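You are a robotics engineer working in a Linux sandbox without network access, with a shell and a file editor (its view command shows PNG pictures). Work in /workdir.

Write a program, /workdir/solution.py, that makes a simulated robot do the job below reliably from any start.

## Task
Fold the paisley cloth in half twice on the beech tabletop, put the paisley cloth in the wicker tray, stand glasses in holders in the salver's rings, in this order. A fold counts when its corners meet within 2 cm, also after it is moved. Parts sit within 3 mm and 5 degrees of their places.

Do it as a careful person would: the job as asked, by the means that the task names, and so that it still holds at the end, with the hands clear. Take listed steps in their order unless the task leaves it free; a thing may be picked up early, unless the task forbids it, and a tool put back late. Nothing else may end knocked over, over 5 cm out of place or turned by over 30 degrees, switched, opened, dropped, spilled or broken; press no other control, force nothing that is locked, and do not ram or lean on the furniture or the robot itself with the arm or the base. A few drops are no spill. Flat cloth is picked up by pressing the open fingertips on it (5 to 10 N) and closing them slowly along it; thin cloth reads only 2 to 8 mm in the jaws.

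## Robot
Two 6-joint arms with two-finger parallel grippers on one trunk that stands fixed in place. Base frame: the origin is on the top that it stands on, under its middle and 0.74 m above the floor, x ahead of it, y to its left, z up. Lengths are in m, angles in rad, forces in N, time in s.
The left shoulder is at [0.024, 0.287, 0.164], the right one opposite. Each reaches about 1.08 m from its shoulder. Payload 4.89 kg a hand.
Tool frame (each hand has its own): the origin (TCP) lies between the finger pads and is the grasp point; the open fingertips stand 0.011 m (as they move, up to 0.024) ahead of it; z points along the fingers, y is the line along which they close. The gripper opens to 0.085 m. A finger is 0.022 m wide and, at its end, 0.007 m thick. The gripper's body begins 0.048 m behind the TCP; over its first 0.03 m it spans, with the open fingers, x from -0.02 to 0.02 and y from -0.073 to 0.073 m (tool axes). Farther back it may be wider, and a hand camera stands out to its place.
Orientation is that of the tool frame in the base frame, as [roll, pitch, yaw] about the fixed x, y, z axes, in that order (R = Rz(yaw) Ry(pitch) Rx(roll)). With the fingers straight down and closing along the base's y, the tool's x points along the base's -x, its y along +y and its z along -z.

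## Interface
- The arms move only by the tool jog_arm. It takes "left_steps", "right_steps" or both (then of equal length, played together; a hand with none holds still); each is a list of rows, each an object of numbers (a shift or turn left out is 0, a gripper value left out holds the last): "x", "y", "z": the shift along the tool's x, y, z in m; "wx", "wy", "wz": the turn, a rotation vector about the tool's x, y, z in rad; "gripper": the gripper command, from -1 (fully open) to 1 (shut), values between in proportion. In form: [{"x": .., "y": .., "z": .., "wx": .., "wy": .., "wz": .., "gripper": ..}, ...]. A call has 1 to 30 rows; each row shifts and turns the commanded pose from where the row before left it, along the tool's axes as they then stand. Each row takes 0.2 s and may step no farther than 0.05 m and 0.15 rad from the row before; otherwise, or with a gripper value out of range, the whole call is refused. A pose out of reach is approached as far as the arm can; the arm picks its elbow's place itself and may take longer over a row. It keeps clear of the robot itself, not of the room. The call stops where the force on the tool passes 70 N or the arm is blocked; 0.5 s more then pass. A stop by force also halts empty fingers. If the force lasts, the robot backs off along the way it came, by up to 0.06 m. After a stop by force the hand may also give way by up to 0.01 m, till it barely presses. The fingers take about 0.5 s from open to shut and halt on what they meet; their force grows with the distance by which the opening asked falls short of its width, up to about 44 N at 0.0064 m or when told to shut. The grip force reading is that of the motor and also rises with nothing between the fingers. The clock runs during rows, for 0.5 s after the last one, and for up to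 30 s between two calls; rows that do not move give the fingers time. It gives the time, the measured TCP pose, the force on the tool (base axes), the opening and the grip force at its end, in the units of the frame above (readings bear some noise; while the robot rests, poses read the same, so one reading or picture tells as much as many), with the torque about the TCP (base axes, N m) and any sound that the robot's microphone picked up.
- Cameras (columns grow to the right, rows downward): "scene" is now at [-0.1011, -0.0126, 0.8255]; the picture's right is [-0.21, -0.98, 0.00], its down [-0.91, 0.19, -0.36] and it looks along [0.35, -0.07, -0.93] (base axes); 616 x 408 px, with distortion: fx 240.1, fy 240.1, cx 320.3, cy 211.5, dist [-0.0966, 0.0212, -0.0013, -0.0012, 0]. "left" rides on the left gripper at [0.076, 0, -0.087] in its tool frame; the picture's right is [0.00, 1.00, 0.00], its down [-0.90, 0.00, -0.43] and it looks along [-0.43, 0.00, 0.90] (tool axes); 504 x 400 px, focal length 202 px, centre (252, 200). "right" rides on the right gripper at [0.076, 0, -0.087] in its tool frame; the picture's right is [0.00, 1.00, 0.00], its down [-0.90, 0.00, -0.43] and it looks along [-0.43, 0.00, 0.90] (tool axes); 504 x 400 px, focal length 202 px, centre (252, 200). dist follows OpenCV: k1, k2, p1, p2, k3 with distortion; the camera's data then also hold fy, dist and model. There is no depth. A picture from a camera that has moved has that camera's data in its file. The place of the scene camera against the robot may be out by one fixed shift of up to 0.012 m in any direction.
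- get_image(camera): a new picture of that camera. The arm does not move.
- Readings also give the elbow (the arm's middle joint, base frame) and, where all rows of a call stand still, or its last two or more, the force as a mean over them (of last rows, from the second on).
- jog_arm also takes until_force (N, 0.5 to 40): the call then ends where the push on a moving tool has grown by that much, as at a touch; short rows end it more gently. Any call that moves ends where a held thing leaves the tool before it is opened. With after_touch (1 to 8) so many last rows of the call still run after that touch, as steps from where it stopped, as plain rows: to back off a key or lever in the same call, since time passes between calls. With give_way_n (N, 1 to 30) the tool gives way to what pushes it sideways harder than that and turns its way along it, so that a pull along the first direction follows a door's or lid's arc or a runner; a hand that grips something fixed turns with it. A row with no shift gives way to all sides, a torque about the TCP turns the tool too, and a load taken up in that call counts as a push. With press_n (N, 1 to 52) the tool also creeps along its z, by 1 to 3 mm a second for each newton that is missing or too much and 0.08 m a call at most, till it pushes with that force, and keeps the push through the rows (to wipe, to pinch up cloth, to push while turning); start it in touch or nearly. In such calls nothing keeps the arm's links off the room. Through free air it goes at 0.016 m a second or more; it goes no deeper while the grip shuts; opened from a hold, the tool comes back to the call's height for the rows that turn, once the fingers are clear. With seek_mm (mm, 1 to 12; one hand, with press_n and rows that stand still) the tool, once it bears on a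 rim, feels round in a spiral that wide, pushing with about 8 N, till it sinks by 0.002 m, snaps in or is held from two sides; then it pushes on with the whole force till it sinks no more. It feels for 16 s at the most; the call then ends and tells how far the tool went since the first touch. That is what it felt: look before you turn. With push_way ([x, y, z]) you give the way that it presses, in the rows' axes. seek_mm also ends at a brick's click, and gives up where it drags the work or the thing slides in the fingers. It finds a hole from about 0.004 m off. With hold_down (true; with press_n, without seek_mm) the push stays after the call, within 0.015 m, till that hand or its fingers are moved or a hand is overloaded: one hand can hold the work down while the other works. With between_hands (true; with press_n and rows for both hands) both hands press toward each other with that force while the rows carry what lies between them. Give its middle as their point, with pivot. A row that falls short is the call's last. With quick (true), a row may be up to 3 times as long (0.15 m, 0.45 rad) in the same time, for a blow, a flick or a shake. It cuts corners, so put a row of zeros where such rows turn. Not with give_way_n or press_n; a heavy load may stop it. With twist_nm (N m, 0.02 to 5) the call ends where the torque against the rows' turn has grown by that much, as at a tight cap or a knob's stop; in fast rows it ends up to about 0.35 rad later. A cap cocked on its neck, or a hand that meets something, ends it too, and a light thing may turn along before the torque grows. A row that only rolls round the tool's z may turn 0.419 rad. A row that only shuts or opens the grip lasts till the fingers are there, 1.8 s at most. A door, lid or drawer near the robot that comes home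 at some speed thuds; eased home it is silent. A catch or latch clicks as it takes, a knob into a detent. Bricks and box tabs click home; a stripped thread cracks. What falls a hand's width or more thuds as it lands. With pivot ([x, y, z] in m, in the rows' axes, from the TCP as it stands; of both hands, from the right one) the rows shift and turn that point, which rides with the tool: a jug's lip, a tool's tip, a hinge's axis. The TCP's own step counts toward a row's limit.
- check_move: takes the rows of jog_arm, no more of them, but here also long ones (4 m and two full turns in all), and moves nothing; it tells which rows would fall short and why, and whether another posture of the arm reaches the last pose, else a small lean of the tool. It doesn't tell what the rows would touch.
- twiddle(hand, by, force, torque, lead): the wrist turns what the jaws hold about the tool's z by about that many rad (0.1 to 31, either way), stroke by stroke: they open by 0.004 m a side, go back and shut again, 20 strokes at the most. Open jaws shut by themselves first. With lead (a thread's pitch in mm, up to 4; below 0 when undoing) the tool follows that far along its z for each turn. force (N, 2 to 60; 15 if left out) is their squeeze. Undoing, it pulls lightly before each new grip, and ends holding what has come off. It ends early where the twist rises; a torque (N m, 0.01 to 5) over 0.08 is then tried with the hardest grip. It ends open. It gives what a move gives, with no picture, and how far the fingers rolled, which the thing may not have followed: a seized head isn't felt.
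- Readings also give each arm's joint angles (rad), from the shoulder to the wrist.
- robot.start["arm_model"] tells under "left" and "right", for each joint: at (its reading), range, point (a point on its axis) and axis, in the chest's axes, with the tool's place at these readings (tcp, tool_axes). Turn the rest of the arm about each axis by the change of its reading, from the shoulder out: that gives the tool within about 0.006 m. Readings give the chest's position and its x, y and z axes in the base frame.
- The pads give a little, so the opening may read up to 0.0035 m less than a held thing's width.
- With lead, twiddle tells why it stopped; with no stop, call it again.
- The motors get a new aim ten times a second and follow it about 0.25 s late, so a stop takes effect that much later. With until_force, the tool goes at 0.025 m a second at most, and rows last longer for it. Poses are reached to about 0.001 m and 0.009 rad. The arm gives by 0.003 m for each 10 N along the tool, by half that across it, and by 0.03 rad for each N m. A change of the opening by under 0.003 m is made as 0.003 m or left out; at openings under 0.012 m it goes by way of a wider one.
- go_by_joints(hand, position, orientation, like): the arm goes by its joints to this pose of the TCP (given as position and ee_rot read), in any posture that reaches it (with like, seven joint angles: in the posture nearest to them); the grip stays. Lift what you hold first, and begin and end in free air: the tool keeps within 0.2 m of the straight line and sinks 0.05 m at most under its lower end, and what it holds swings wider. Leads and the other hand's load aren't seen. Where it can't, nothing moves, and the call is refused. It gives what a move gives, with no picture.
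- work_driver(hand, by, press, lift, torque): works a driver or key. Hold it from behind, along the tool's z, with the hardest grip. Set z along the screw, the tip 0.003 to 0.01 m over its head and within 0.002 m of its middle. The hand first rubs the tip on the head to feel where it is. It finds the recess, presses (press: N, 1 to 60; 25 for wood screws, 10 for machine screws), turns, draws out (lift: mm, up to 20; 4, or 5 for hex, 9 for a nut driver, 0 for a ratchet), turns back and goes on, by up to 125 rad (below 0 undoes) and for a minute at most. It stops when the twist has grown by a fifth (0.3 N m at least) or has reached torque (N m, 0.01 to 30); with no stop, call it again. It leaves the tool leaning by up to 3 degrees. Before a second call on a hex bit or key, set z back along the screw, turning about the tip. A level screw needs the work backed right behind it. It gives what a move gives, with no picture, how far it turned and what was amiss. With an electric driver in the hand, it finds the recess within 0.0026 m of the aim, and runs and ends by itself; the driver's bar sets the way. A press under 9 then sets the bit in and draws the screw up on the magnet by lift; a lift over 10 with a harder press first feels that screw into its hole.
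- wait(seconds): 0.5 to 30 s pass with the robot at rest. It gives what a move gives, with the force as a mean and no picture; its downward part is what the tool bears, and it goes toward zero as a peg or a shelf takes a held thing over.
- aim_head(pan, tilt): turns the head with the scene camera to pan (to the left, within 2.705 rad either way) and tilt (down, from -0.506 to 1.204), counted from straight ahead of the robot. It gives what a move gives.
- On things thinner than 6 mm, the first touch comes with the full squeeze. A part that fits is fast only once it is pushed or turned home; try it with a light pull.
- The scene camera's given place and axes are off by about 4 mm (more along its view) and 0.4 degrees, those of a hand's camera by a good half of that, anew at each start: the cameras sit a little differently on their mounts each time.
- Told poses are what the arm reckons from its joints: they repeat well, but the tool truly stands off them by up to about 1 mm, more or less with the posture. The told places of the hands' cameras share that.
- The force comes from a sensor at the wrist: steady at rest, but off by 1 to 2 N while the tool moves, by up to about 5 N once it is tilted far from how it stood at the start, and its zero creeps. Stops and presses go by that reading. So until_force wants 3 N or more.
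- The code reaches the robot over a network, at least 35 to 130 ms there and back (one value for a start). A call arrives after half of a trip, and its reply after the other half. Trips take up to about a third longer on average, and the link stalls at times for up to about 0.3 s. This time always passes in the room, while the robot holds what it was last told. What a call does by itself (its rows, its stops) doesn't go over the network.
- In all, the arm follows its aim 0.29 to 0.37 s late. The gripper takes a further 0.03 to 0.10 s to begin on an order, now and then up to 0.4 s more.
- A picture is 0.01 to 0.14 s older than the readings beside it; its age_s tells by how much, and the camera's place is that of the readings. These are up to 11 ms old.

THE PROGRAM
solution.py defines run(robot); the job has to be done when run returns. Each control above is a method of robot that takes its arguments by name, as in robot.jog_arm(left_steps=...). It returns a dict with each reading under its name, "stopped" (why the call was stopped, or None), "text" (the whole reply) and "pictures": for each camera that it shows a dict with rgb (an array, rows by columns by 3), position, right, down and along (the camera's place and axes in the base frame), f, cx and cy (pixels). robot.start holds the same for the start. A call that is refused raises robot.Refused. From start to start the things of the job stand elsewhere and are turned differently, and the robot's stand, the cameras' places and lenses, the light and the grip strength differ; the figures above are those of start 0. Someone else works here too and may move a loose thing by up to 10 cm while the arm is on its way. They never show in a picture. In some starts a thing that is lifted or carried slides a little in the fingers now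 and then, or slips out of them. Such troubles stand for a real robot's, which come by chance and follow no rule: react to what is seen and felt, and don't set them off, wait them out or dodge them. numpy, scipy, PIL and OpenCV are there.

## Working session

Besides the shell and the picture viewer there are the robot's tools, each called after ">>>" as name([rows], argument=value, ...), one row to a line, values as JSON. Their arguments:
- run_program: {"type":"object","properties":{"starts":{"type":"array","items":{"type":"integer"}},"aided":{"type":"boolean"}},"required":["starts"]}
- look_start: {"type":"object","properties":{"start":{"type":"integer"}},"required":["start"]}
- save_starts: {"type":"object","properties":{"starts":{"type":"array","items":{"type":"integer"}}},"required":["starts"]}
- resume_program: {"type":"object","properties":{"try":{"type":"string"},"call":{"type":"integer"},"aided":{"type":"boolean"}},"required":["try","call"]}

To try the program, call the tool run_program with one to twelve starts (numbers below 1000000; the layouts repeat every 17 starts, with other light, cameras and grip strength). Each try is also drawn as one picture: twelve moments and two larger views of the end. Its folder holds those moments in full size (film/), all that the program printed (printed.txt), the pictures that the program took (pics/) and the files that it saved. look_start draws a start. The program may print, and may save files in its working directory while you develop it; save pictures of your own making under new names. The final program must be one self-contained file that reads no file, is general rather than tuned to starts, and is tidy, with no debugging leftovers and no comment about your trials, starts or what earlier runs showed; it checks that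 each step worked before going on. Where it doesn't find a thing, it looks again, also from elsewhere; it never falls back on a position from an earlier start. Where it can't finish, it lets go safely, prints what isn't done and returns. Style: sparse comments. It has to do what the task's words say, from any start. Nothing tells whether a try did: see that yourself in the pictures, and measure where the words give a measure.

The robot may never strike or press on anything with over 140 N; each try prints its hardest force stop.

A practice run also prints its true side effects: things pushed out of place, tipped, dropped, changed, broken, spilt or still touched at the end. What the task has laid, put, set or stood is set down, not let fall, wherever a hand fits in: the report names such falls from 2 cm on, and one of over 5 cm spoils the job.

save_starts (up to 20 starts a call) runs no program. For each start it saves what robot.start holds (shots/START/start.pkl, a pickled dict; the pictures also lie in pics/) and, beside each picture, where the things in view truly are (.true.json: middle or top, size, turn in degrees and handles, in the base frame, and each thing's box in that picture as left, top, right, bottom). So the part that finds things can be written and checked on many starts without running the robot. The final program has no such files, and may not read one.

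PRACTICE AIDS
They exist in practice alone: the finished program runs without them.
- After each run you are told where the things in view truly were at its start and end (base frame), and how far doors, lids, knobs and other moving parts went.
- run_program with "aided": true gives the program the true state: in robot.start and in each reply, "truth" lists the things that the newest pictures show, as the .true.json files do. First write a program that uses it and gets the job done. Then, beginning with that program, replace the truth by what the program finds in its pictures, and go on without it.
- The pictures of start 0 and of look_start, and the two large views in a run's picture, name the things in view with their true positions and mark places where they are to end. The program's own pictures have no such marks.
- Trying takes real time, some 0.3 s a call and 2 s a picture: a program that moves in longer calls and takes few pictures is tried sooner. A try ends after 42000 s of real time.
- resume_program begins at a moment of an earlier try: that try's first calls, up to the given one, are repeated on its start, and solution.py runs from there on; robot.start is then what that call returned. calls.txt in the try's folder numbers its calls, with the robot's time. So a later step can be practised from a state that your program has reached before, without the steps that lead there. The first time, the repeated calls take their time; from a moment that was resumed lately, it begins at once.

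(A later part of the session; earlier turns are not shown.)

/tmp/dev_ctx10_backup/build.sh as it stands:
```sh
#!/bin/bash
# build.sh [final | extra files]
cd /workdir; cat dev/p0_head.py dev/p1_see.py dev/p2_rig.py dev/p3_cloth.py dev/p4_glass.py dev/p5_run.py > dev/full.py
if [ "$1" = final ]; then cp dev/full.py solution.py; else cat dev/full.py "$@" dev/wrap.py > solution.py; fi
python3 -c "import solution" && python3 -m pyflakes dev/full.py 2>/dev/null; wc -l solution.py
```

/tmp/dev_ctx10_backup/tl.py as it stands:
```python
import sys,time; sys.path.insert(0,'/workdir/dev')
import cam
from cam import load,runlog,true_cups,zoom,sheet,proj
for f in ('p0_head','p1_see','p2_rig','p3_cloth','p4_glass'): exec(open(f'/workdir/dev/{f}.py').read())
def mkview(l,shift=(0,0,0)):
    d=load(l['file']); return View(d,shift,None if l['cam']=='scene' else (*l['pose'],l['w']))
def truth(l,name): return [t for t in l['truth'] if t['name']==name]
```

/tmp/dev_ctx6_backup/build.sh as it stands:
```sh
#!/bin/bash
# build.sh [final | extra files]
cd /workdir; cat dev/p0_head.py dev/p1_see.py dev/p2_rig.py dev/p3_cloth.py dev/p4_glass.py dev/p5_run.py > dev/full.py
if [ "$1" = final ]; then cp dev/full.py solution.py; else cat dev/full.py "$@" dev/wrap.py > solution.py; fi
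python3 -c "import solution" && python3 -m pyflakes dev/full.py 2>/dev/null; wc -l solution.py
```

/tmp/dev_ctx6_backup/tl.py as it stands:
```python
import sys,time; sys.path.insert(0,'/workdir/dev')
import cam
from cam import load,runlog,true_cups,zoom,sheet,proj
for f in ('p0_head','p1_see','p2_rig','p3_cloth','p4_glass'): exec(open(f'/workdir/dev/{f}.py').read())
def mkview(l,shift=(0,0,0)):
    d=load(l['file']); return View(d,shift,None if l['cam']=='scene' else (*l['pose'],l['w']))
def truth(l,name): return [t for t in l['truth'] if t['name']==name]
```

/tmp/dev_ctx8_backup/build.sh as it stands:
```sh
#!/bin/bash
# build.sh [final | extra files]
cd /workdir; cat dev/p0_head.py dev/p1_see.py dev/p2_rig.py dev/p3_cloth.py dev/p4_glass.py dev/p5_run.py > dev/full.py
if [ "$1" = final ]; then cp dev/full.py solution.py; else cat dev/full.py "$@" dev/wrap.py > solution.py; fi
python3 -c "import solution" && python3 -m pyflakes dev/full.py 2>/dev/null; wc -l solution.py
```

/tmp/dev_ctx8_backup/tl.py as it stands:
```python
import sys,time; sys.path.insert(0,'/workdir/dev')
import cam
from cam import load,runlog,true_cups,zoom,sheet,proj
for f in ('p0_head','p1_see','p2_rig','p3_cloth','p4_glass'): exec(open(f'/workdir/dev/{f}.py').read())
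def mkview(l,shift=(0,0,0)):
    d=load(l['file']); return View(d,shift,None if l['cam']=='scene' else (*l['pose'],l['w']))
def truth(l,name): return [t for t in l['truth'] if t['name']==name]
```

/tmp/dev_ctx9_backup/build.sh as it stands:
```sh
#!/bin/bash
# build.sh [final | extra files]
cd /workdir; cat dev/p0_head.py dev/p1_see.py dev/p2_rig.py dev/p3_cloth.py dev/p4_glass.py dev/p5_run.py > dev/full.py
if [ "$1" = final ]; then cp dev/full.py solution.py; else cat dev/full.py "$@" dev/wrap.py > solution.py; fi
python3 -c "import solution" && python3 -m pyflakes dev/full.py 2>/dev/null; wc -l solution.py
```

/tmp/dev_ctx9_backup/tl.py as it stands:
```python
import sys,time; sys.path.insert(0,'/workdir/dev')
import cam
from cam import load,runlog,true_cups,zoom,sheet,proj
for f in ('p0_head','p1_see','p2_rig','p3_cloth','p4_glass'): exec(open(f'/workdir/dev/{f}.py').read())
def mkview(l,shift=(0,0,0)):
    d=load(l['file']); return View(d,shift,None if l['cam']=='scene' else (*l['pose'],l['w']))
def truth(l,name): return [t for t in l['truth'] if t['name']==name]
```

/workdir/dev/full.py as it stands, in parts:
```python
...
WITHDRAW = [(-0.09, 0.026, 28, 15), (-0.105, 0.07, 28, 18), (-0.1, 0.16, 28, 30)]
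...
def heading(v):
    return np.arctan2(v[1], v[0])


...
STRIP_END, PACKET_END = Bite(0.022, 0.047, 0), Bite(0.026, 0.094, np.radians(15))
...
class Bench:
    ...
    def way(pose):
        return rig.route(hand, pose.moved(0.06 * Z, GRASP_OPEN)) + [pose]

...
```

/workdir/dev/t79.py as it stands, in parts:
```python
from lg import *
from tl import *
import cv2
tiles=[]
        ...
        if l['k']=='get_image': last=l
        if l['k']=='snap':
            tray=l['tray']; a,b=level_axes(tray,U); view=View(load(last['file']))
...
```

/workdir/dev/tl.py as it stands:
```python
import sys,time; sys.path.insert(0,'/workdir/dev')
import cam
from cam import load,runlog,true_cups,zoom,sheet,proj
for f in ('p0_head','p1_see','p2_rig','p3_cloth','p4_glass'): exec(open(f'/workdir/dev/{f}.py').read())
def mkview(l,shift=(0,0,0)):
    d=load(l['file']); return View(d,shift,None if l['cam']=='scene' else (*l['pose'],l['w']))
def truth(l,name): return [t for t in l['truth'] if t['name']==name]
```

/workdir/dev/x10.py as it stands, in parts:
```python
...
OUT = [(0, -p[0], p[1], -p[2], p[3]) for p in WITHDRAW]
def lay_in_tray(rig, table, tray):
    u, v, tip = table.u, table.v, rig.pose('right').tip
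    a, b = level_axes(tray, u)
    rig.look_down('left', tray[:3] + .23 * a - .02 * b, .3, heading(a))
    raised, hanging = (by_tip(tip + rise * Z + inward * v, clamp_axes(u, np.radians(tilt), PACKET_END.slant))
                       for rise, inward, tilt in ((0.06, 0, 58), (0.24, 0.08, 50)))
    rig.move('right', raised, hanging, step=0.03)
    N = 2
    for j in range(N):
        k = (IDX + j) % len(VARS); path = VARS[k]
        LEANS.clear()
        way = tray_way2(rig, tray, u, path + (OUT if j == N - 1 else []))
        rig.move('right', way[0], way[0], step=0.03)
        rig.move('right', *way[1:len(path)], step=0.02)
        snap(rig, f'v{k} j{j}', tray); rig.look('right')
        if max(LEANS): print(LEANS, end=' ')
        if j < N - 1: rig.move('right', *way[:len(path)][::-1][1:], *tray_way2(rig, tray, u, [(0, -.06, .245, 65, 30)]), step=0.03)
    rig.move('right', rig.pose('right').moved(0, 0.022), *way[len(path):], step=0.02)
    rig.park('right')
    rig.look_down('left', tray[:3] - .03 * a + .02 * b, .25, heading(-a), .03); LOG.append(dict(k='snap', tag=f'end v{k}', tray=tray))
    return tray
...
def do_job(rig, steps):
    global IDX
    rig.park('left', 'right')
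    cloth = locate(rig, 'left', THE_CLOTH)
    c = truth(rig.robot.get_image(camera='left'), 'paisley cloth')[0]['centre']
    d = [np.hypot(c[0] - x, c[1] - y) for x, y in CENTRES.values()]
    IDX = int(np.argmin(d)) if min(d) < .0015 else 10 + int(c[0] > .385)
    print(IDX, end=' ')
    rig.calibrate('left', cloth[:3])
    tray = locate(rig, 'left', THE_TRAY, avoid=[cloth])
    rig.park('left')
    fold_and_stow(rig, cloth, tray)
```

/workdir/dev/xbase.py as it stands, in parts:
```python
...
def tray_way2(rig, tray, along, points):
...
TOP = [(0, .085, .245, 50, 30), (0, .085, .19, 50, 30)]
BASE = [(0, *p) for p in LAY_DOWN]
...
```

>>> run_program(starts=[102,103,104,105,106,107,108,109,111,115,116,117], aided=true)

```text
start 102: the program ran to its end; ended at 306 s after 166 calls; force stops 0; side effects: none; picture: runs/032_start102/film.png
truly, at the start (base frame, m): paisley cloth middle [0.388, 0.091, 0.001], its own corners [[0.428, -0.165, 0.001], [0.637, 0.052, 0.001], [0.351, 0.336, 0.001], [0.142, 0.119, 0.001]], 100% lying open; beech tabletop top [0.177, 0.106, 0.0], turned -45.0 degrees; bread tray top [0.656, 0.267, 0.005], turned 47.0 degrees; tea salver middle [0.263, -0.265, 0.006], turned 44.0 degrees; silver glass holder middle [0.097, -0.203, 0.029], turned 45.0 degrees; ruby glass middle [0.032, -0.138, 0.047], turned 45.0 degrees; silver glass holder middle [0.15, -0.15, 0.029], turned 45.0 degrees; ruby glass middle [0.085, -0.085, 0.047], turned 45.0 degrees; silver glass holder middle [0.246, -0.069, 0.027], turned -135.0 degrees; ruby glass middle [0.138, -0.032, 0.047], turned 45.0 degrees; wicker tray middle [0.656, 0.267, 0.018], turned 47.0 degrees
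truly, at the end (base frame, m): paisley cloth middle [0.643, 0.279, 0.016], its own corners [[0.528, 0.278, 0.008], [0.531, 0.28, 0.006], [0.541, 0.268, 0.011], [0.542, 0.276, 0.01]], 25% lying open; beech tabletop top [0.177, 0.106, 0.0], turned -45.0 degrees; bread tray top [0.656, 0.267, 0.005], turned 47.0 degrees; tea salver middle [0.263, -0.265, 0.006], turned 44.0 degrees; silver glass holder middle [0.097, -0.203, 0.029], turned 45.0 degrees; ruby glass middle [0.032, -0.138, 0.047], turned 45.0 degrees; silver glass holder middle [0.15, -0.15, 0.029], turned 45.0 degrees; ruby glass middle [0.085, -0.085, 0.047], turned 45.0 degrees; silver glass holder middle [0.246, -0.069, 0.027], turned -135.0 degrees; ruby glass middle [0.138, -0.032, 0.047], turned 45.0 degrees; wicker tray middle [0.656, 0.267, 0.018], turned 47.0 degrees
0 calls 166 checks 46 t 305.3

start 103: the program ran to its end; ended at 298 s after 167 calls; force stops 0; side effects: none; picture: runs/032_start103/film.png
truly, at the start (base frame, m): paisley cloth middle [0.345, 0.059, 0.001], its own corners [[0.366, -0.199, 0.001], [0.59, 0.003, 0.001], [0.324, 0.305, 0.001], [0.1, 0.103, 0.001]], 100% lying open; beech tabletop top [0.141, 0.071, 0.0], turned -45.0 degrees; bread tray top [0.581, 0.25, 0.005], turned 45.0 degrees; tea salver middle [0.235, -0.285, 0.006], turned 44.0 degrees; silver glass holder middle [0.061, -0.232, 0.029], turned 42.0 degrees; ruby glass middle [-0.001, -0.164, 0.047], turned 42.0 degrees; silver glass holder middle [0.117, -0.181, 0.029], turned 42.0 degrees; ruby glass middle [0.054, -0.113, 0.047], turned 42.0 degrees; silver glass holder middle [0.172, -0.131, 0.029], turned 42.0 degrees; ruby glass middle [0.136, -0.037, 0.047],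 turned 133.0 degrees; wicker tray middle [0.581, 0.25, 0.018], turned 45.0 degrees
truly, at the end (base frame, m): paisley cloth middle [0.574, 0.26, 0.013], its own corners [[0.449, 0.264, 0.011], [0.455, 0.273, 0.006], [0.471, 0.25, 0.012], [0.467, 0.263, 0.012]], 26% lying open; beech tabletop top [0.141, 0.071, 0.0], turned -45.0 degrees; bread tray top [0.581, 0.25, 0.005], turned 45.0 degrees; tea salver middle [0.235, -0.285, 0.006], turned 44.0 degrees; silver glass holder middle [0.061, -0.232, 0.029], turned 42.0 degrees; ruby glass middle [-0.001, -0.164, 0.047], turned 42.0 degrees; silver glass holder middle [0.117, -0.181, 0.029], turned 42.0 degrees; ruby glass middle [0.054, -0.113, 0.047], turned 42.0 degrees; silver glass holder middle [0.172, -0.131, 0.029], turned 42.0 degrees; ruby glass middle [0.136, -0.037, 0.047], turned 133.0 degrees; wicker tray middle [0.581, 0.25, 0.018], turned 45.0 degrees
1 calls 167 checks 46 t 297.9

start 104: the program ran to its end; ended at 299 s after 164 calls; force stops 0; side effects: none; picture: runs/032_start104/film.png
truly, at the start (base frame, m): paisley cloth middle [0.317, 0.037, 0.001], its own corners [[0.354, -0.219, 0.001], [0.565, -0.005, 0.001], [0.282, 0.282, 0.001], [0.07, 0.067, 0.001]], 100% lying open; beech tabletop top [0.141, 0.071, 0.0], turned -45.0 degrees; bread tray top [0.607, 0.226, 0.005], turned 53.0 degrees; tea salver middle [0.211, -0.3, 0.006], turned 44.0 degrees; silver glass holder middle [0.062, -0.239, 0.029], turned 45.0 degrees; ruby glass middle [-0.003, -0.173, 0.047], turned 45.0 degrees; silver glass holder middle [0.115, -0.186, 0.029], turned 45.0 degrees; ruby glass middle [0.05, -0.12, 0.047], turned 45.0 degrees; silver glass holder middle [0.168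, -0.133, 0.029], turned 45.0 degrees; ruby glass middle [0.103, -0.067, 0.047], turned 45.0 degrees; wicker tray middle [0.607, 0.226, 0.018], turned 53.0 degrees
truly, at the end (base frame, m): paisley cloth middle [0.601, 0.228, 0.015], its own corners [[0.487, 0.222, 0.008], [0.49, 0.226, 0.006], [0.505, 0.212, 0.011], [0.501, 0.219, 0.009]], 22% lying open; beech tabletop top [0.141, 0.071, 0.0], turned -45.0 degrees; bread tray top [0.607, 0.226, 0.005], turned 53.0 degrees; tea salver middle [0.211, -0.3, 0.006], turned 44.0 degrees; silver glass holder middle [0.062, -0.239, 0.029], turned 45.0 degrees; ruby glass middle [-0.003, -0.173, 0.047], turned 45.0 degrees; silver glass holder middle [0.115, -0.186, 0.029], turned 45.0 degrees; ruby glass middle [0.05, -0.12, 0.047], turned 45.0 degrees; silver glass holder middle [0.168, -0.133, 0.029], turned 45.0 degrees; ruby glass middle [0.103, -0.067, 0.047], turned 45.0 degrees; wicker tray middle [0.607, 0.226, 0.018], turned 53.0 degrees
2 calls 164 checks 46 t 299.4

start 105: the program ran to its end; ended at 312 s after 178 calls; force stops 0; side effects: none; picture: runs/032_start105/film.png
truly, at the start (base frame, m): paisley cloth middle [0.398, 0.133, 0.001], its own corners [[0.413, -0.125, 0.001], [0.642, 0.071, 0.001], [0.383, 0.38, 0.001], [0.154, 0.183, 0.001]], 100% lying open; beech tabletop top [0.212, 0.141, 0.0], turned -45.0 degrees; bread tray top [0.66, 0.312, 0.005], turned 33.0 degrees; tea salver middle [0.282, -0.232, 0.006], turned 46.0 degrees; silver glass holder middle [0.138, -0.156, 0.029], turned 42.0 degrees; ruby glass middle [0.076, -0.087, 0.047], turned 42.0 degrees; silver glass holder middle [0.194, -0.106, 0.029], turned 42.0 degrees; ruby glass middle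 [0.132, -0.037, 0.047], turned 42.0 degrees; silver glass holder middle [0.25, -0.056, 0.029], turned 42.0 degrees; ruby glass middle [0.188, 0.013, 0.047], turned 42.0 degrees; wicker tray middle [0.66, 0.312, 0.018], turned 33.0 degrees
truly, at the end (base frame, m): paisley cloth middle [0.65, 0.331, 0.017], its own corners [[0.54, 0.358, 0.012], [0.547, 0.36, 0.008], [0.552, 0.35, 0.024], [0.551, 0.357, 0.017]], 24% lying open; beech tabletop top [0.212, 0.141, 0.0], turned -45.0 degrees; bread tray top [0.66, 0.312, 0.005], turned 33.0 degrees; tea salver middle [0.282, -0.232, 0.006], turned 46.0 degrees; silver glass holder middle [0.138, -0.156, 0.029], turned 42.0 degrees; ruby glass middle [0.076, -0.087, 0.047], turned 42.0 degrees; silver glass holder middle [0.194, -0.106, 0.029], turned 42.0 degrees; ruby glass middle [0.132, -0.037, 0.047], turned 42.0 degrees; silver glass holder middle [0.25, -0.056, 0.029], turned 42.0 degrees; ruby glass middle [0.188, 0.013, 0.047], turned 42.0 degrees; wicker tray middle [0.66, 0.312, 0.018], turned 33.0 degrees
3 [0.0, 0.0, 0.0, 0.0, 0.0, 0.16] [0.0, 0.0, 0.0, 0.0, 0.0, 0.16, 0.24, 0.24, 0.08] calls 178 checks 57 t 311.9

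start 106: the program ran to its end; ended at 300 s after 185 calls; force stops 0; side effects: none; picture: runs/032_start106/film.png
truly, at the start (base frame, m): paisley cloth middle [0.328, 0.078, 0.001], its own corners [[0.35, -0.18, 0.001], [0.574, 0.022, 0.001], [0.308, 0.324, 0.001], [0.084, 0.122, 0.001]], 100% lying open; beech tabletop top [0.141, 0.071, 0.0], turned -45.0 degrees; bread tray top [0.594, 0.212, 0.005], turned 43.0 degrees; tea salver middle [0.217, -0.307, 0.006], turned 43.0 degrees; silver glass holder middle [0.062, -0.239, 0.029], turned 45.0 degrees; ruby glass middle [-0.004, -0.173, 0.047], turned 45.0 degrees; silver glass holder middle [0.115, -0.186, 0.029], turned 45.0 degrees; ruby glass middle [0.049, -0.12, 0.047], turned 45.0 degrees; silver glass holder middle [0.168, -0.133, 0.029], turned 45.0 degrees; ruby glass middle [0.103, -0.067, 0.047], turned 45.0 degrees; wicker tray middle [0.594, 0.212, 0.018], turned 43.0 degrees
truly, at the end (base frame, m): paisley cloth middle [0.584, 0.219, 0.016], its own corners [[0.464, 0.229, 0.013], [0.466, 0.23, 0.006], [0.474, 0.223, 0.014], [0.476, 0.23, 0.013]], 25% lying open; beech tabletop top [0.141, 0.071, 0.0], turned -45.0 degrees; bread tray top [0.594, 0.212, 0.005], turned 43.0 degrees; tea salver middle [0.217, -0.307, 0.006], turned 43.0 degrees; silver glass holder middle [0.062, -0.239, 0.029], turned 45.0 degrees; ruby glass middle [-0.004, -0.173, 0.047], turned 45.0 degrees; silver glass holder middle [0.115, -0.186, 0.029], turned 45.0 degrees; ruby glass middle [0.049, -0.12, 0.047], turned 45.0 degrees; silver glass holder middle [0.168, -0.133, 0.029], turned 45.0 degrees; ruby glass middle [0.103, -0.067, 0.047], turned 45.0 degrees; wicker tray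 middle [0.594, 0.212, 0.018], turned 43.0 degrees
4 calls 185 checks 64 t 300.0

start 107: the program ran to its end; ended at 333 s after 187 calls; force stops 0; side effects: none; picture: runs/032_start107/film.png
truly, at the start (base frame, m): paisley cloth middle [0.353, 0.098, 0.001], its own corners [[0.414, -0.153, 0.001], [0.604, 0.081, 0.001], [0.295, 0.339, 0.001], [0.105, 0.105, 0.001]], 100% lying open; beech tabletop top [0.177, 0.106, 0.0], turned -45.0 degrees; bread tray top [0.633, 0.243, 0.005], turned 44.0 degrees; tea salver middle [0.255, -0.26, 0.006], turned 42.0 degrees; silver glass holder middle [0.097, -0.203, 0.029], turned 45.0 degrees; ruby glass middle [0.032, -0.138, 0.047], turned 45.0 degrees; silver glass holder middle [0.15, -0.15, 0.029], turned 45.0 degrees; ruby glass middle [0.085, -0.085, 0.047], turned 45.0 degrees; silver glass holder middle [0.203, -0.097, 0.029], turned 45.0 degrees; ruby glass middle [0.138, -0.032, 0.047], turned 45.0 degrees; wicker tray middle [0.633, 0.243, 0.018], turned 44.0 degrees
truly, at the end (base frame, m): paisley cloth middle [0.628, 0.246, 0.015], its own corners [[0.51, 0.253, 0.008], [0.513, 0.257, 0.006], [0.529, 0.238, 0.011], [0.527, 0.247, 0.009]], 27% lying open; beech tabletop top [0.177, 0.106, 0.0], turned -45.0 degrees; bread tray top [0.633, 0.243, 0.005], turned 44.0 degrees; tea salver middle [0.255, -0.26, 0.006], turned 42.0 degrees; silver glass holder middle [0.097, -0.203, 0.029], turned 45.0 degrees; ruby glass middle [0.032, -0.138, 0.047], turned 45.0 degrees; silver glass holder middle [0.15, -0.15, 0.029], turned 45.0 degrees; ruby glass middle [0.085, -0.085, 0.047], turned 45.0 degrees; silver glass holder middle [0.203, -0.097, 0.029], turned 45.0 degrees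; ruby glass middle [0.138, -0.032, 0.047], turned 45.0 degrees; wicker tray middle [0.633, 0.243, 0.018], turned 44.0 degrees
5 calls 187 checks 54 t 333.1

start 108: the program ran to its end; ended at 303 s after 169 calls; force stops 0; side effects: none; picture: runs/032_start108/film.png
truly, at the start (base frame, m): paisley cloth middle [0.325, 0.076, 0.001], its own corners [[0.377, -0.178, 0.001], [0.575, 0.05, 0.001], [0.274, 0.318, 0.001], [0.077, 0.09, 0.001]], 100% lying open; beech tabletop top [0.141, 0.071, 0.0], turned -45.0 degrees; bread tray top [0.599, 0.249, 0.005], turned 44.0 degrees; tea salver middle [0.243, -0.269, 0.006], turned 49.0 degrees; silver glass holder middle [0.062, -0.239, 0.029], turned 45.0 degrees; ruby glass middle [-0.003, -0.173, 0.047], turned 45.0 degrees; silver glass holder middle [0.115, -0.186, 0.029], turned 45.0 degrees; ruby glass middle [0.05, -0.12, 0.047], turned 45.0 degrees; silver glass holder middle [0.168, -0.133, 0.029], turned 45.0 degrees; ruby glass middle [0.103, -0.067, 0.047], turned 45.0 degrees; wicker tray middle [0.599, 0.249, 0.018], turned 44.0 degrees
truly, at the end (base frame, m): paisley cloth middle [0.586, 0.262, 0.017], its own corners [[0.475, 0.265, 0.013], [0.478, 0.271, 0.006], [0.492, 0.259, 0.022], [0.486, 0.264, 0.018]], 26% lying open; beech tabletop top [0.141, 0.071, 0.0], turned -45.0 degrees; bread tray top [0.599, 0.249, 0.005], turned 44.0 degrees; tea salver middle [0.243, -0.269, 0.006], turned 49.0 degrees; silver glass holder middle [0.062, -0.239, 0.029], turned 45.0 degrees; ruby glass middle [-0.003, -0.173, 0.047], turned 45.0 degrees; silver glass holder middle [0.115, -0.186, 0.029], turned 45.0 degrees; ruby glass middle [0.05, -0.12, 0.047], turned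 45.0 degrees; silver glass holder middle [0.168, -0.133, 0.029], turned 45.0 degrees; ruby glass middle [0.103, -0.067, 0.047], turned 45.0 degrees; wicker tray middle [0.599, 0.249, 0.018], turned 44.0 degrees
6 calls 169 checks 49 t 302.6

start 109: the program ran to its end; ended at 310 s after 213 calls; force stops 0; side effects: none; picture: runs/032_start109/film.png
truly, at the start (base frame, m): paisley cloth middle [0.331, 0.088, 0.001], its own corners [[0.379, -0.167, 0.001], [0.581, 0.058, 0.001], [0.285, 0.331, 0.001], [0.083, 0.107, 0.001]], 100% lying open; beech tabletop top [0.141, 0.071, 0.0], turned -45.0 degrees; bread tray top [0.584, 0.254, 0.005], turned 35.0 degrees; tea salver middle [0.205, -0.276, 0.006], turned 45.0 degrees; silver glass holder middle [0.062, -0.239, 0.029], turned 45.0 degrees; ruby glass middle [-0.003, -0.173, 0.047], turned 45.0 degrees; silver glass holder middle [0.115, -0.186, 0.029], turned 45.0 degrees; ruby glass middle [0.05, -0.12, 0.047], turned 45.0 degrees; silver glass holder middle [0.168, -0.133, 0.029], turned 45.0 degrees; ruby glass middle [0.103, -0.067, 0.047], turned 45.0 degrees; wicker tray middle [0.584, 0.254, 0.018], turned 35.0 degrees
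truly, at the end (base frame, m): paisley cloth middle [0.58, 0.267, 0.017], its own corners [[0.468, 0.299, 0.013], [0.471, 0.297, 0.006], [0.48, 0.287, 0.017], [0.476, 0.288, 0.011]], 24% lying open; beech tabletop top [0.141, 0.071, 0.0], turned -45.0 degrees; bread tray top [0.584, 0.254, 0.005], turned 35.0 degrees; tea salver middle [0.205, -0.276, 0.006], turned 45.0 degrees; silver glass holder middle [0.062, -0.239, 0.029], turned 45.0 degrees; ruby glass middle [-0.003, -0.173, 0.047], turned 45.0 degrees; silver glass holder middle [0.115, -0.186, 0.029], turned 45.0 degrees; ruby glass middle [0.05, -0.12, 0.047], turned 45.0 degrees; silver glass holder middle [0.168, -0.133, 0.029], turned 45.0 degrees; ruby glass middle [0.103, -0.067, 0.047], turned 45.0 degrees; wicker tray middle [0.584, 0.254, 0.018], turned 35.0 degrees
7 calls 213 checks 95 t 309.3

start 111: the program ran to its end; ended at 341 s after 193 calls; force stops 0; side effects: none; picture: runs/032_start111/film.png
truly, at the start (base frame, m): paisley cloth middle [0.314, 0.062, 0.001], its own corners [[0.333, -0.196, 0.006], [0.559, 0.003, 0.001], [0.297, 0.309, 0.001], [0.07, 0.109, 0.001]], 100% lying open; beech tabletop top [0.141, 0.071, 0.0], turned -45.0 degrees; bread tray top [0.599, 0.223, 0.005], turned 40.0 degrees; tea salver middle [0.239, -0.259, 0.006], turned 44.0 degrees; silver glass holder middle [0.061, -0.236, 0.029], turned 44.0 degrees; ruby glass middle [-0.004, -0.17, 0.047], turned 44.0 degrees; silver glass holder middle [0.114, -0.184, 0.029], turned 44.0 degrees; ruby glass middle [0.05, -0.118, 0.047], turned 44.0 degrees; silver glass holder middle [0.168, -0.132, 0.029], turned 44.0 degrees; ruby glass middle [0.104, -0.065, 0.047],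 turned 44.0 degrees; wicker tray middle [0.599, 0.223, 0.018], turned 40.0 degrees
truly, at the end (base frame, m): paisley cloth middle [0.593, 0.232, 0.015], its own corners [[0.477, 0.252, 0.011], [0.479, 0.25, 0.006], [0.483, 0.242, 0.013], [0.486, 0.246, 0.011]], 25% lying open; beech tabletop top [0.141, 0.071, 0.0], turned -45.0 degrees; bread tray top [0.599, 0.223, 0.005], turned 40.0 degrees; tea salver middle [0.239, -0.259, 0.006], turned 44.0 degrees; silver glass holder middle [0.061, -0.236, 0.029], turned 44.0 degrees; ruby glass middle [-0.004, -0.17, 0.047], turned 44.0 degrees; silver glass holder middle [0.114, -0.184, 0.029], turned 44.0 degrees; ruby glass middle [0.05, -0.118, 0.047], turned 44.0 degrees; silver glass holder middle [0.168, -0.132, 0.029], turned 44.0 degrees; ruby glass middle [0.104, -0.065, 0.047], turned 44.0 degrees; wicker tray middle [0.599, 0.223, 0.018], turned 40.0 degrees
10 calls 193 checks 57 t 340.7

start 115: the program ran to its end; ended at 317 s after 167 calls; force stops 0; side effects: none; picture: runs/032_start115/film.png
truly, at the start (base frame, m): paisley cloth middle [0.398, 0.139, 0.001], its own corners [[0.461, -0.112, 0.001], [0.65, 0.123, 0.001], [0.338, 0.379, 0.001], [0.15, 0.144, 0.001]], 100% lying open; beech tabletop top [0.212, 0.141, 0.0], turned -45.0 degrees; bread tray top [0.668, 0.293, 0.005], turned 46.0 degrees; tea salver middle [0.28, -0.238, 0.006], turned 46.0 degrees; silver glass holder middle [0.144, -0.15, 0.029], turned 44.0 degrees; ruby glass middle [0.08, -0.083, 0.047], turned 44.0 degrees; silver glass holder middle [0.198, -0.097, 0.029], turned 44.0 degrees; ruby glass middle [0.134, -0.031, 0.047], turned 44.0 degrees; silver glass holder middle [0.252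, -0.045, 0.029], turned 44.0 degrees; ruby glass middle [0.188, 0.021, 0.047], turned 44.0 degrees; wicker tray middle [0.668, 0.293, 0.018], turned 46.0 degrees
truly, at the end (base frame, m): paisley cloth middle [0.659, 0.295, 0.016], its own corners [[0.537, 0.31, 0.008], [0.544, 0.314, 0.006], [0.559, 0.295, 0.012], [0.557, 0.302, 0.009]], 25% lying open; beech tabletop top [0.212, 0.141, 0.0], turned -45.0 degrees; bread tray top [0.668, 0.293, 0.005], turned 46.0 degrees; tea salver middle [0.28, -0.238, 0.006], turned 46.0 degrees; silver glass holder middle [0.144, -0.15, 0.029], turned 44.0 degrees; ruby glass middle [0.08, -0.083, 0.047], turned 44.0 degrees; silver glass holder middle [0.198, -0.097, 0.029], turned 44.0 degrees; ruby glass middle [0.134, -0.031, 0.047], turned 44.0 degrees; silver glass holder middle [0.252, -0.045, 0.029], turned 44.0 degrees; ruby glass middle [0.188, 0.021, 0.047], turned 44.0 degrees; wicker tray middle [0.668, 0.293, 0.018], turned 46.0 degrees
8 calls 167 checks 46 t 316.5

start 116: the program ran to its end; ended at 265 s after 148 calls; force stops 0; side effects: none; picture: runs/032_start116/film.png
truly, at the start (base frame, m): paisley cloth middle [0.411, 0.138, 0.001], its own corners [[0.419, -0.121, 0.001], [0.653, 0.069, 0.001], [0.403, 0.385, 0.001], [0.169, 0.195, 0.001]], 100% lying open; beech tabletop top [0.212, 0.141, 0.0], turned -45.0 degrees; bread tray top [0.696, 0.291, 0.005], turned 44.0 degrees; tea salver middle [0.291, -0.205, 0.006], turned 42.0 degrees; silver glass holder middle [0.133, -0.168, 0.029], turned 45.0 degrees; ruby glass middle [0.067, -0.103, 0.047], turned 45.0 degrees; silver glass holder middle [0.186, -0.115, 0.029], turned 45.0 degrees; ruby glass middle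 [0.12, -0.049, 0.047], turned 45.0 degrees; silver glass holder middle [0.239, -0.062, 0.029], turned 45.0 degrees; ruby glass middle [0.173, 0.004, 0.047], turned 45.0 degrees; wicker tray middle [0.696, 0.291, 0.018], turned 44.0 degrees
truly, at the end (base frame, m): paisley cloth middle [0.685, 0.301, 0.015], its own corners [[0.566, 0.312, 0.008], [0.571, 0.318, 0.006], [0.59, 0.298, 0.012], [0.584, 0.305, 0.009]], 25% lying open; beech tabletop top [0.212, 0.141, 0.0], turned -45.0 degrees; bread tray top [0.696, 0.291, 0.005], turned 44.0 degrees; tea salver middle [0.291, -0.205, 0.006], turned 42.0 degrees; silver glass holder middle [0.133, -0.168, 0.029], turned 45.0 degrees; ruby glass middle [0.067, -0.103, 0.047], turned 45.0 degrees; silver glass holder middle [0.186, -0.115, 0.029], turned 45.0 degrees; ruby glass middle [0.12, -0.049, 0.047], turned 45.0 degrees; silver glass holder middle [0.239, -0.062, 0.029], turned 45.0 degrees; ruby glass middle [0.173, 0.004, 0.047], turned 45.0 degrees; wicker tray middle [0.696, 0.291, 0.018], turned 44.0 degrees
9 calls 148 checks 40 t 264.6

start 117: the program ran to its end; ended at 314 s after 171 calls; force stops 0; side effects: none; picture: runs/032_start117/film.png
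truly, at the start (base frame, m): paisley cloth middle [0.405, 0.097, 0.001], its own corners [[0.428, -0.161, 0.001], [0.651, 0.042, 0.001], [0.384, 0.343, 0.001], [0.161, 0.141, 0.001]], 100% lying open; beech tabletop top [0.212, 0.141, 0.0], turned -45.0 degrees; bread tray top [0.676, 0.307, 0.005], turned 46.0 degrees; tea salver middle [0.288, -0.235, 0.006], turned 42.0 degrees; silver glass holder middle [0.133, -0.168, 0.029], turned 45.0 degrees; ruby glass middle [0.067, -0.103, 0.047], turned 45.0 degrees; silver glass holder middle [0.186, -0.115, 0.029], turned 45.0 degrees; ruby glass middle [0.12, -0.049, 0.047], turned 45.0 degrees; silver glass holder middle [0.239, -0.062, 0.029], turned 45.0 degrees; ruby glass middle [0.173, 0.004, 0.047], turned 45.0 degrees; wicker tray middle [0.676, 0.307, 0.018], turned 46.0 degrees
truly, at the end (base frame, m): paisley cloth middle [0.672, 0.314, 0.015], its own corners [[0.551, 0.32, 0.008], [0.554, 0.323, 0.006], [0.57, 0.307, 0.012], [0.57, 0.319, 0.01]], 27% lying open; beech tabletop top [0.212, 0.141, 0.0], turned -45.0 degrees; bread tray top [0.676, 0.307, 0.005], turned 46.0 degrees; tea salver middle [0.288, -0.235, 0.006], turned 42.0 degrees; silver glass holder middle [0.133, -0.168, 0.029], turned 45.0 degrees; ruby glass middle [0.067, -0.103, 0.047], turned 45.0 degrees; silver glass holder middle [0.186, -0.115, 0.029], turned 45.0 degrees; ruby glass middle [0.12, -0.049, 0.047], turned 45.0 degrees; silver glass holder middle [0.239, -0.062, 0.029], turned 45.0 degrees; ruby glass middle [0.173, 0.004, 0.047], turned 45.0 degrees; wicker tray middle [0.676, 0.307, 0.018], turned 46.0 degrees
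11 calls 171 checks 46 t 313.5
```

```bash
cd /workdir/dev; python3 - <<'E'
s=open('t79.py').read()
s=s.replace("if l['k']=='snap':","if l['k']=='snap' and os.environ.get('TAG','') in l['tag']:").replace("from tl import *","from tl import *\nimport os")
open('t79.py','w').write(s)
E
TAG=end python3 t79.py '032*'
```

```text
(no output)
```

View /tmp/m.png

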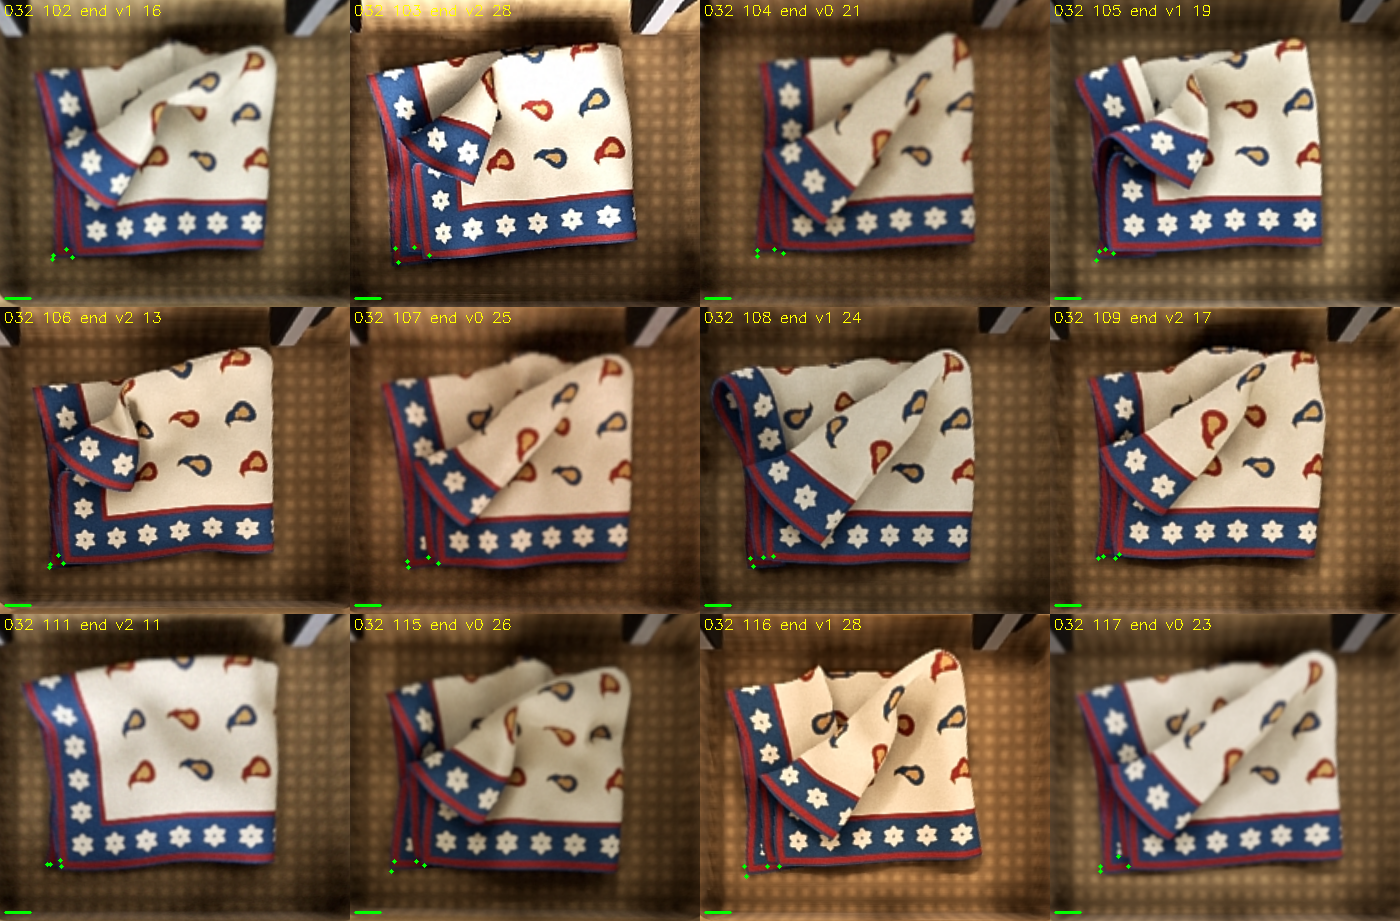

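```bash
cd /workdir/dev; TAG=j0 python3 t79.py '032*'; python3 -c "
from PIL import Image; i=Image.open('/tmp/m.png'); i.resize((i.width*4//5,i.height*4//5),3).save('/tmp/m.png')"
```

```text
(no output)
```

View /tmp/m.png

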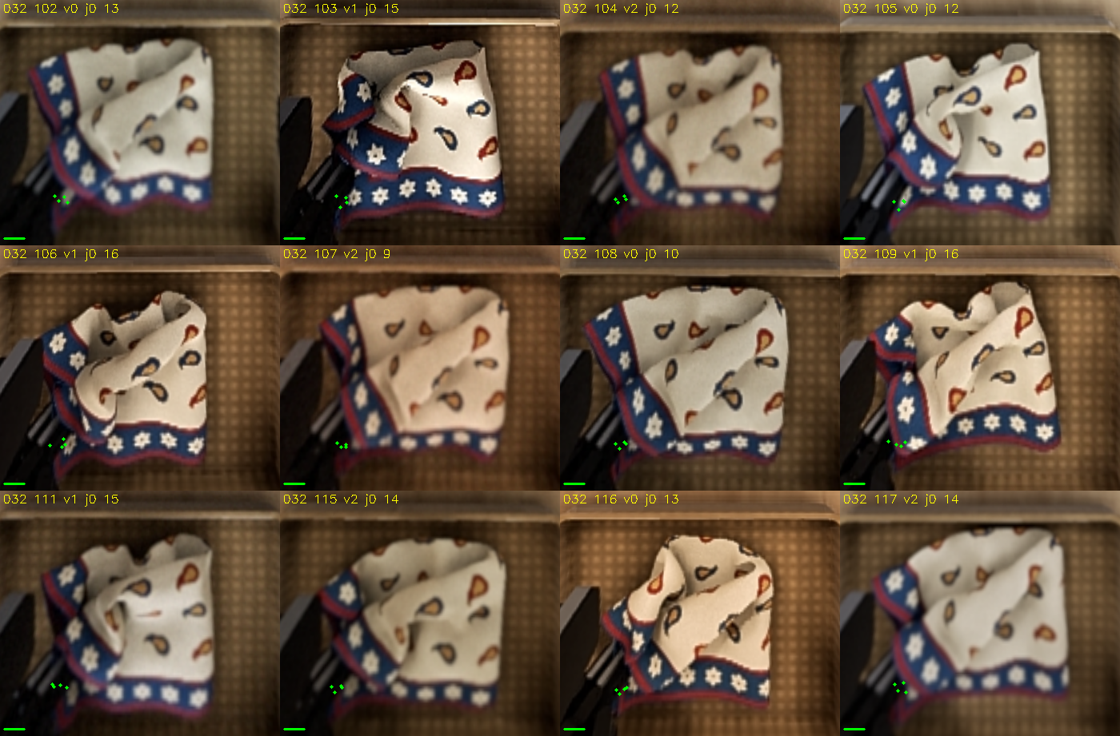

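```bash
cd /workdir; python3 - <<'E'
s=open('dev/x10.py').read()
a=s.index('AH = ('); b=s.index('def lay_in_tray')
s=s[:a]+'''VARS = [TOP + [(.015, .05, .14, 45, 30), (.035, .003, .09, 38, 30), (.01, -.022, .068, 35, 28), (-.02, -.038, .055, 32, 25), (-.012, -.07, .02, 28, 15)],
        TOP + [(.015, .05, .14, 45, 30), (.035, -.003, .085, 38, 30), (.035, -.03, .06, 34, 27), (-.02, -.04, .05, 32, 25), (-.012, -.07, .02, 28, 15)],
        TOP + [(.02, .05, .14, 45, 30), (.035, .017, .105, 40, 30), (-.02, -.018, .072, 36, 28), (-.018, -.043, .048, 32, 25), (-.012, -.07, .02, 28, 15)]]
OUT = [(-.012, *p) for p in WITHDRAW]
'''+s[b:]
s=s.replace("N = 2","N = 3").replace("tray[:3] + .23 * a - .02 * b, .3, heading(a)","tray[:3] + .21 * a - .03 * b, .3, heading(a)")
s=s.replace("*way[:len(path)][::-1][1:], *tray_way2(rig, tray, u, [(0, -.06, .245, 65, 30)]), step=0.03)","*tray_way2(rig, tray, u, BASE[::-1][1:]), step=0.03)")
s=s.replace("tray[:3] - .03 * a + .02 * b, .25","tray[:3] - .02 * a - .03 * b, .25")
s=s.replace("    print(IDX, end=' ')","    if IDX % 2: STRIP_END.inset = .06\n    print(IDX, end=' ')")
open('dev/x11.py','w').write(s)
E
dev/build.sh dev/xbase.py dev/x11.py; sed -n '/^def lay_in_tray/,/^def check/p' dev/x11.py
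```

```text
1819 solution.py
def lay_in_tray(rig, table, tray):
    u, v, tip = table.u, table.v, rig.pose('right').tip
    a, b = level_axes(tray, u)
    rig.look_down('left', tray[:3] + .21 * a - .03 * b, .3, heading(a))
    raised, hanging = (by_tip(tip + rise * Z + inward * v, clamp_axes(u, np.radians(tilt), PACKET_END.slant))
                       for rise, inward, tilt in ((0.06, 0, 58), (0.24, 0.08, 50)))
    rig.move('right', raised, hanging, step=0.03)
    N = 3
    for j in range(N):
        k = (IDX + j) % len(VARS); path = VARS[k]
        LEANS.clear()
        way = tray_way2(rig, tray, u, path + (OUT if j == N - 1 else []))
        rig.move('right', way[0], way[0], step=0.03)
        rig.move('right', *way[1:len(path)], step=0.02)
        snap(rig, f'v{k} j{j}', tray); rig.look('right')
        if max(LEANS): print(LEANS, end=' ')
        if j < N - 1: rig.move('right', *tray_way2(rig, tray, u, BASE[::-1][1:]), step=0.03)
    rig.move('right', rig.pose('right').moved(0, 0.022), *way[len(path):], step=0.02)
    rig.park('right')
    rig.look_down('left', tray[:3] - .02 * a - .03 * b, .25, heading(-a), .03); LOG.append(dict(k='snap', tag=f'end v{k}', tray=tray))
    return tray
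def check_tray(*a): pass
```

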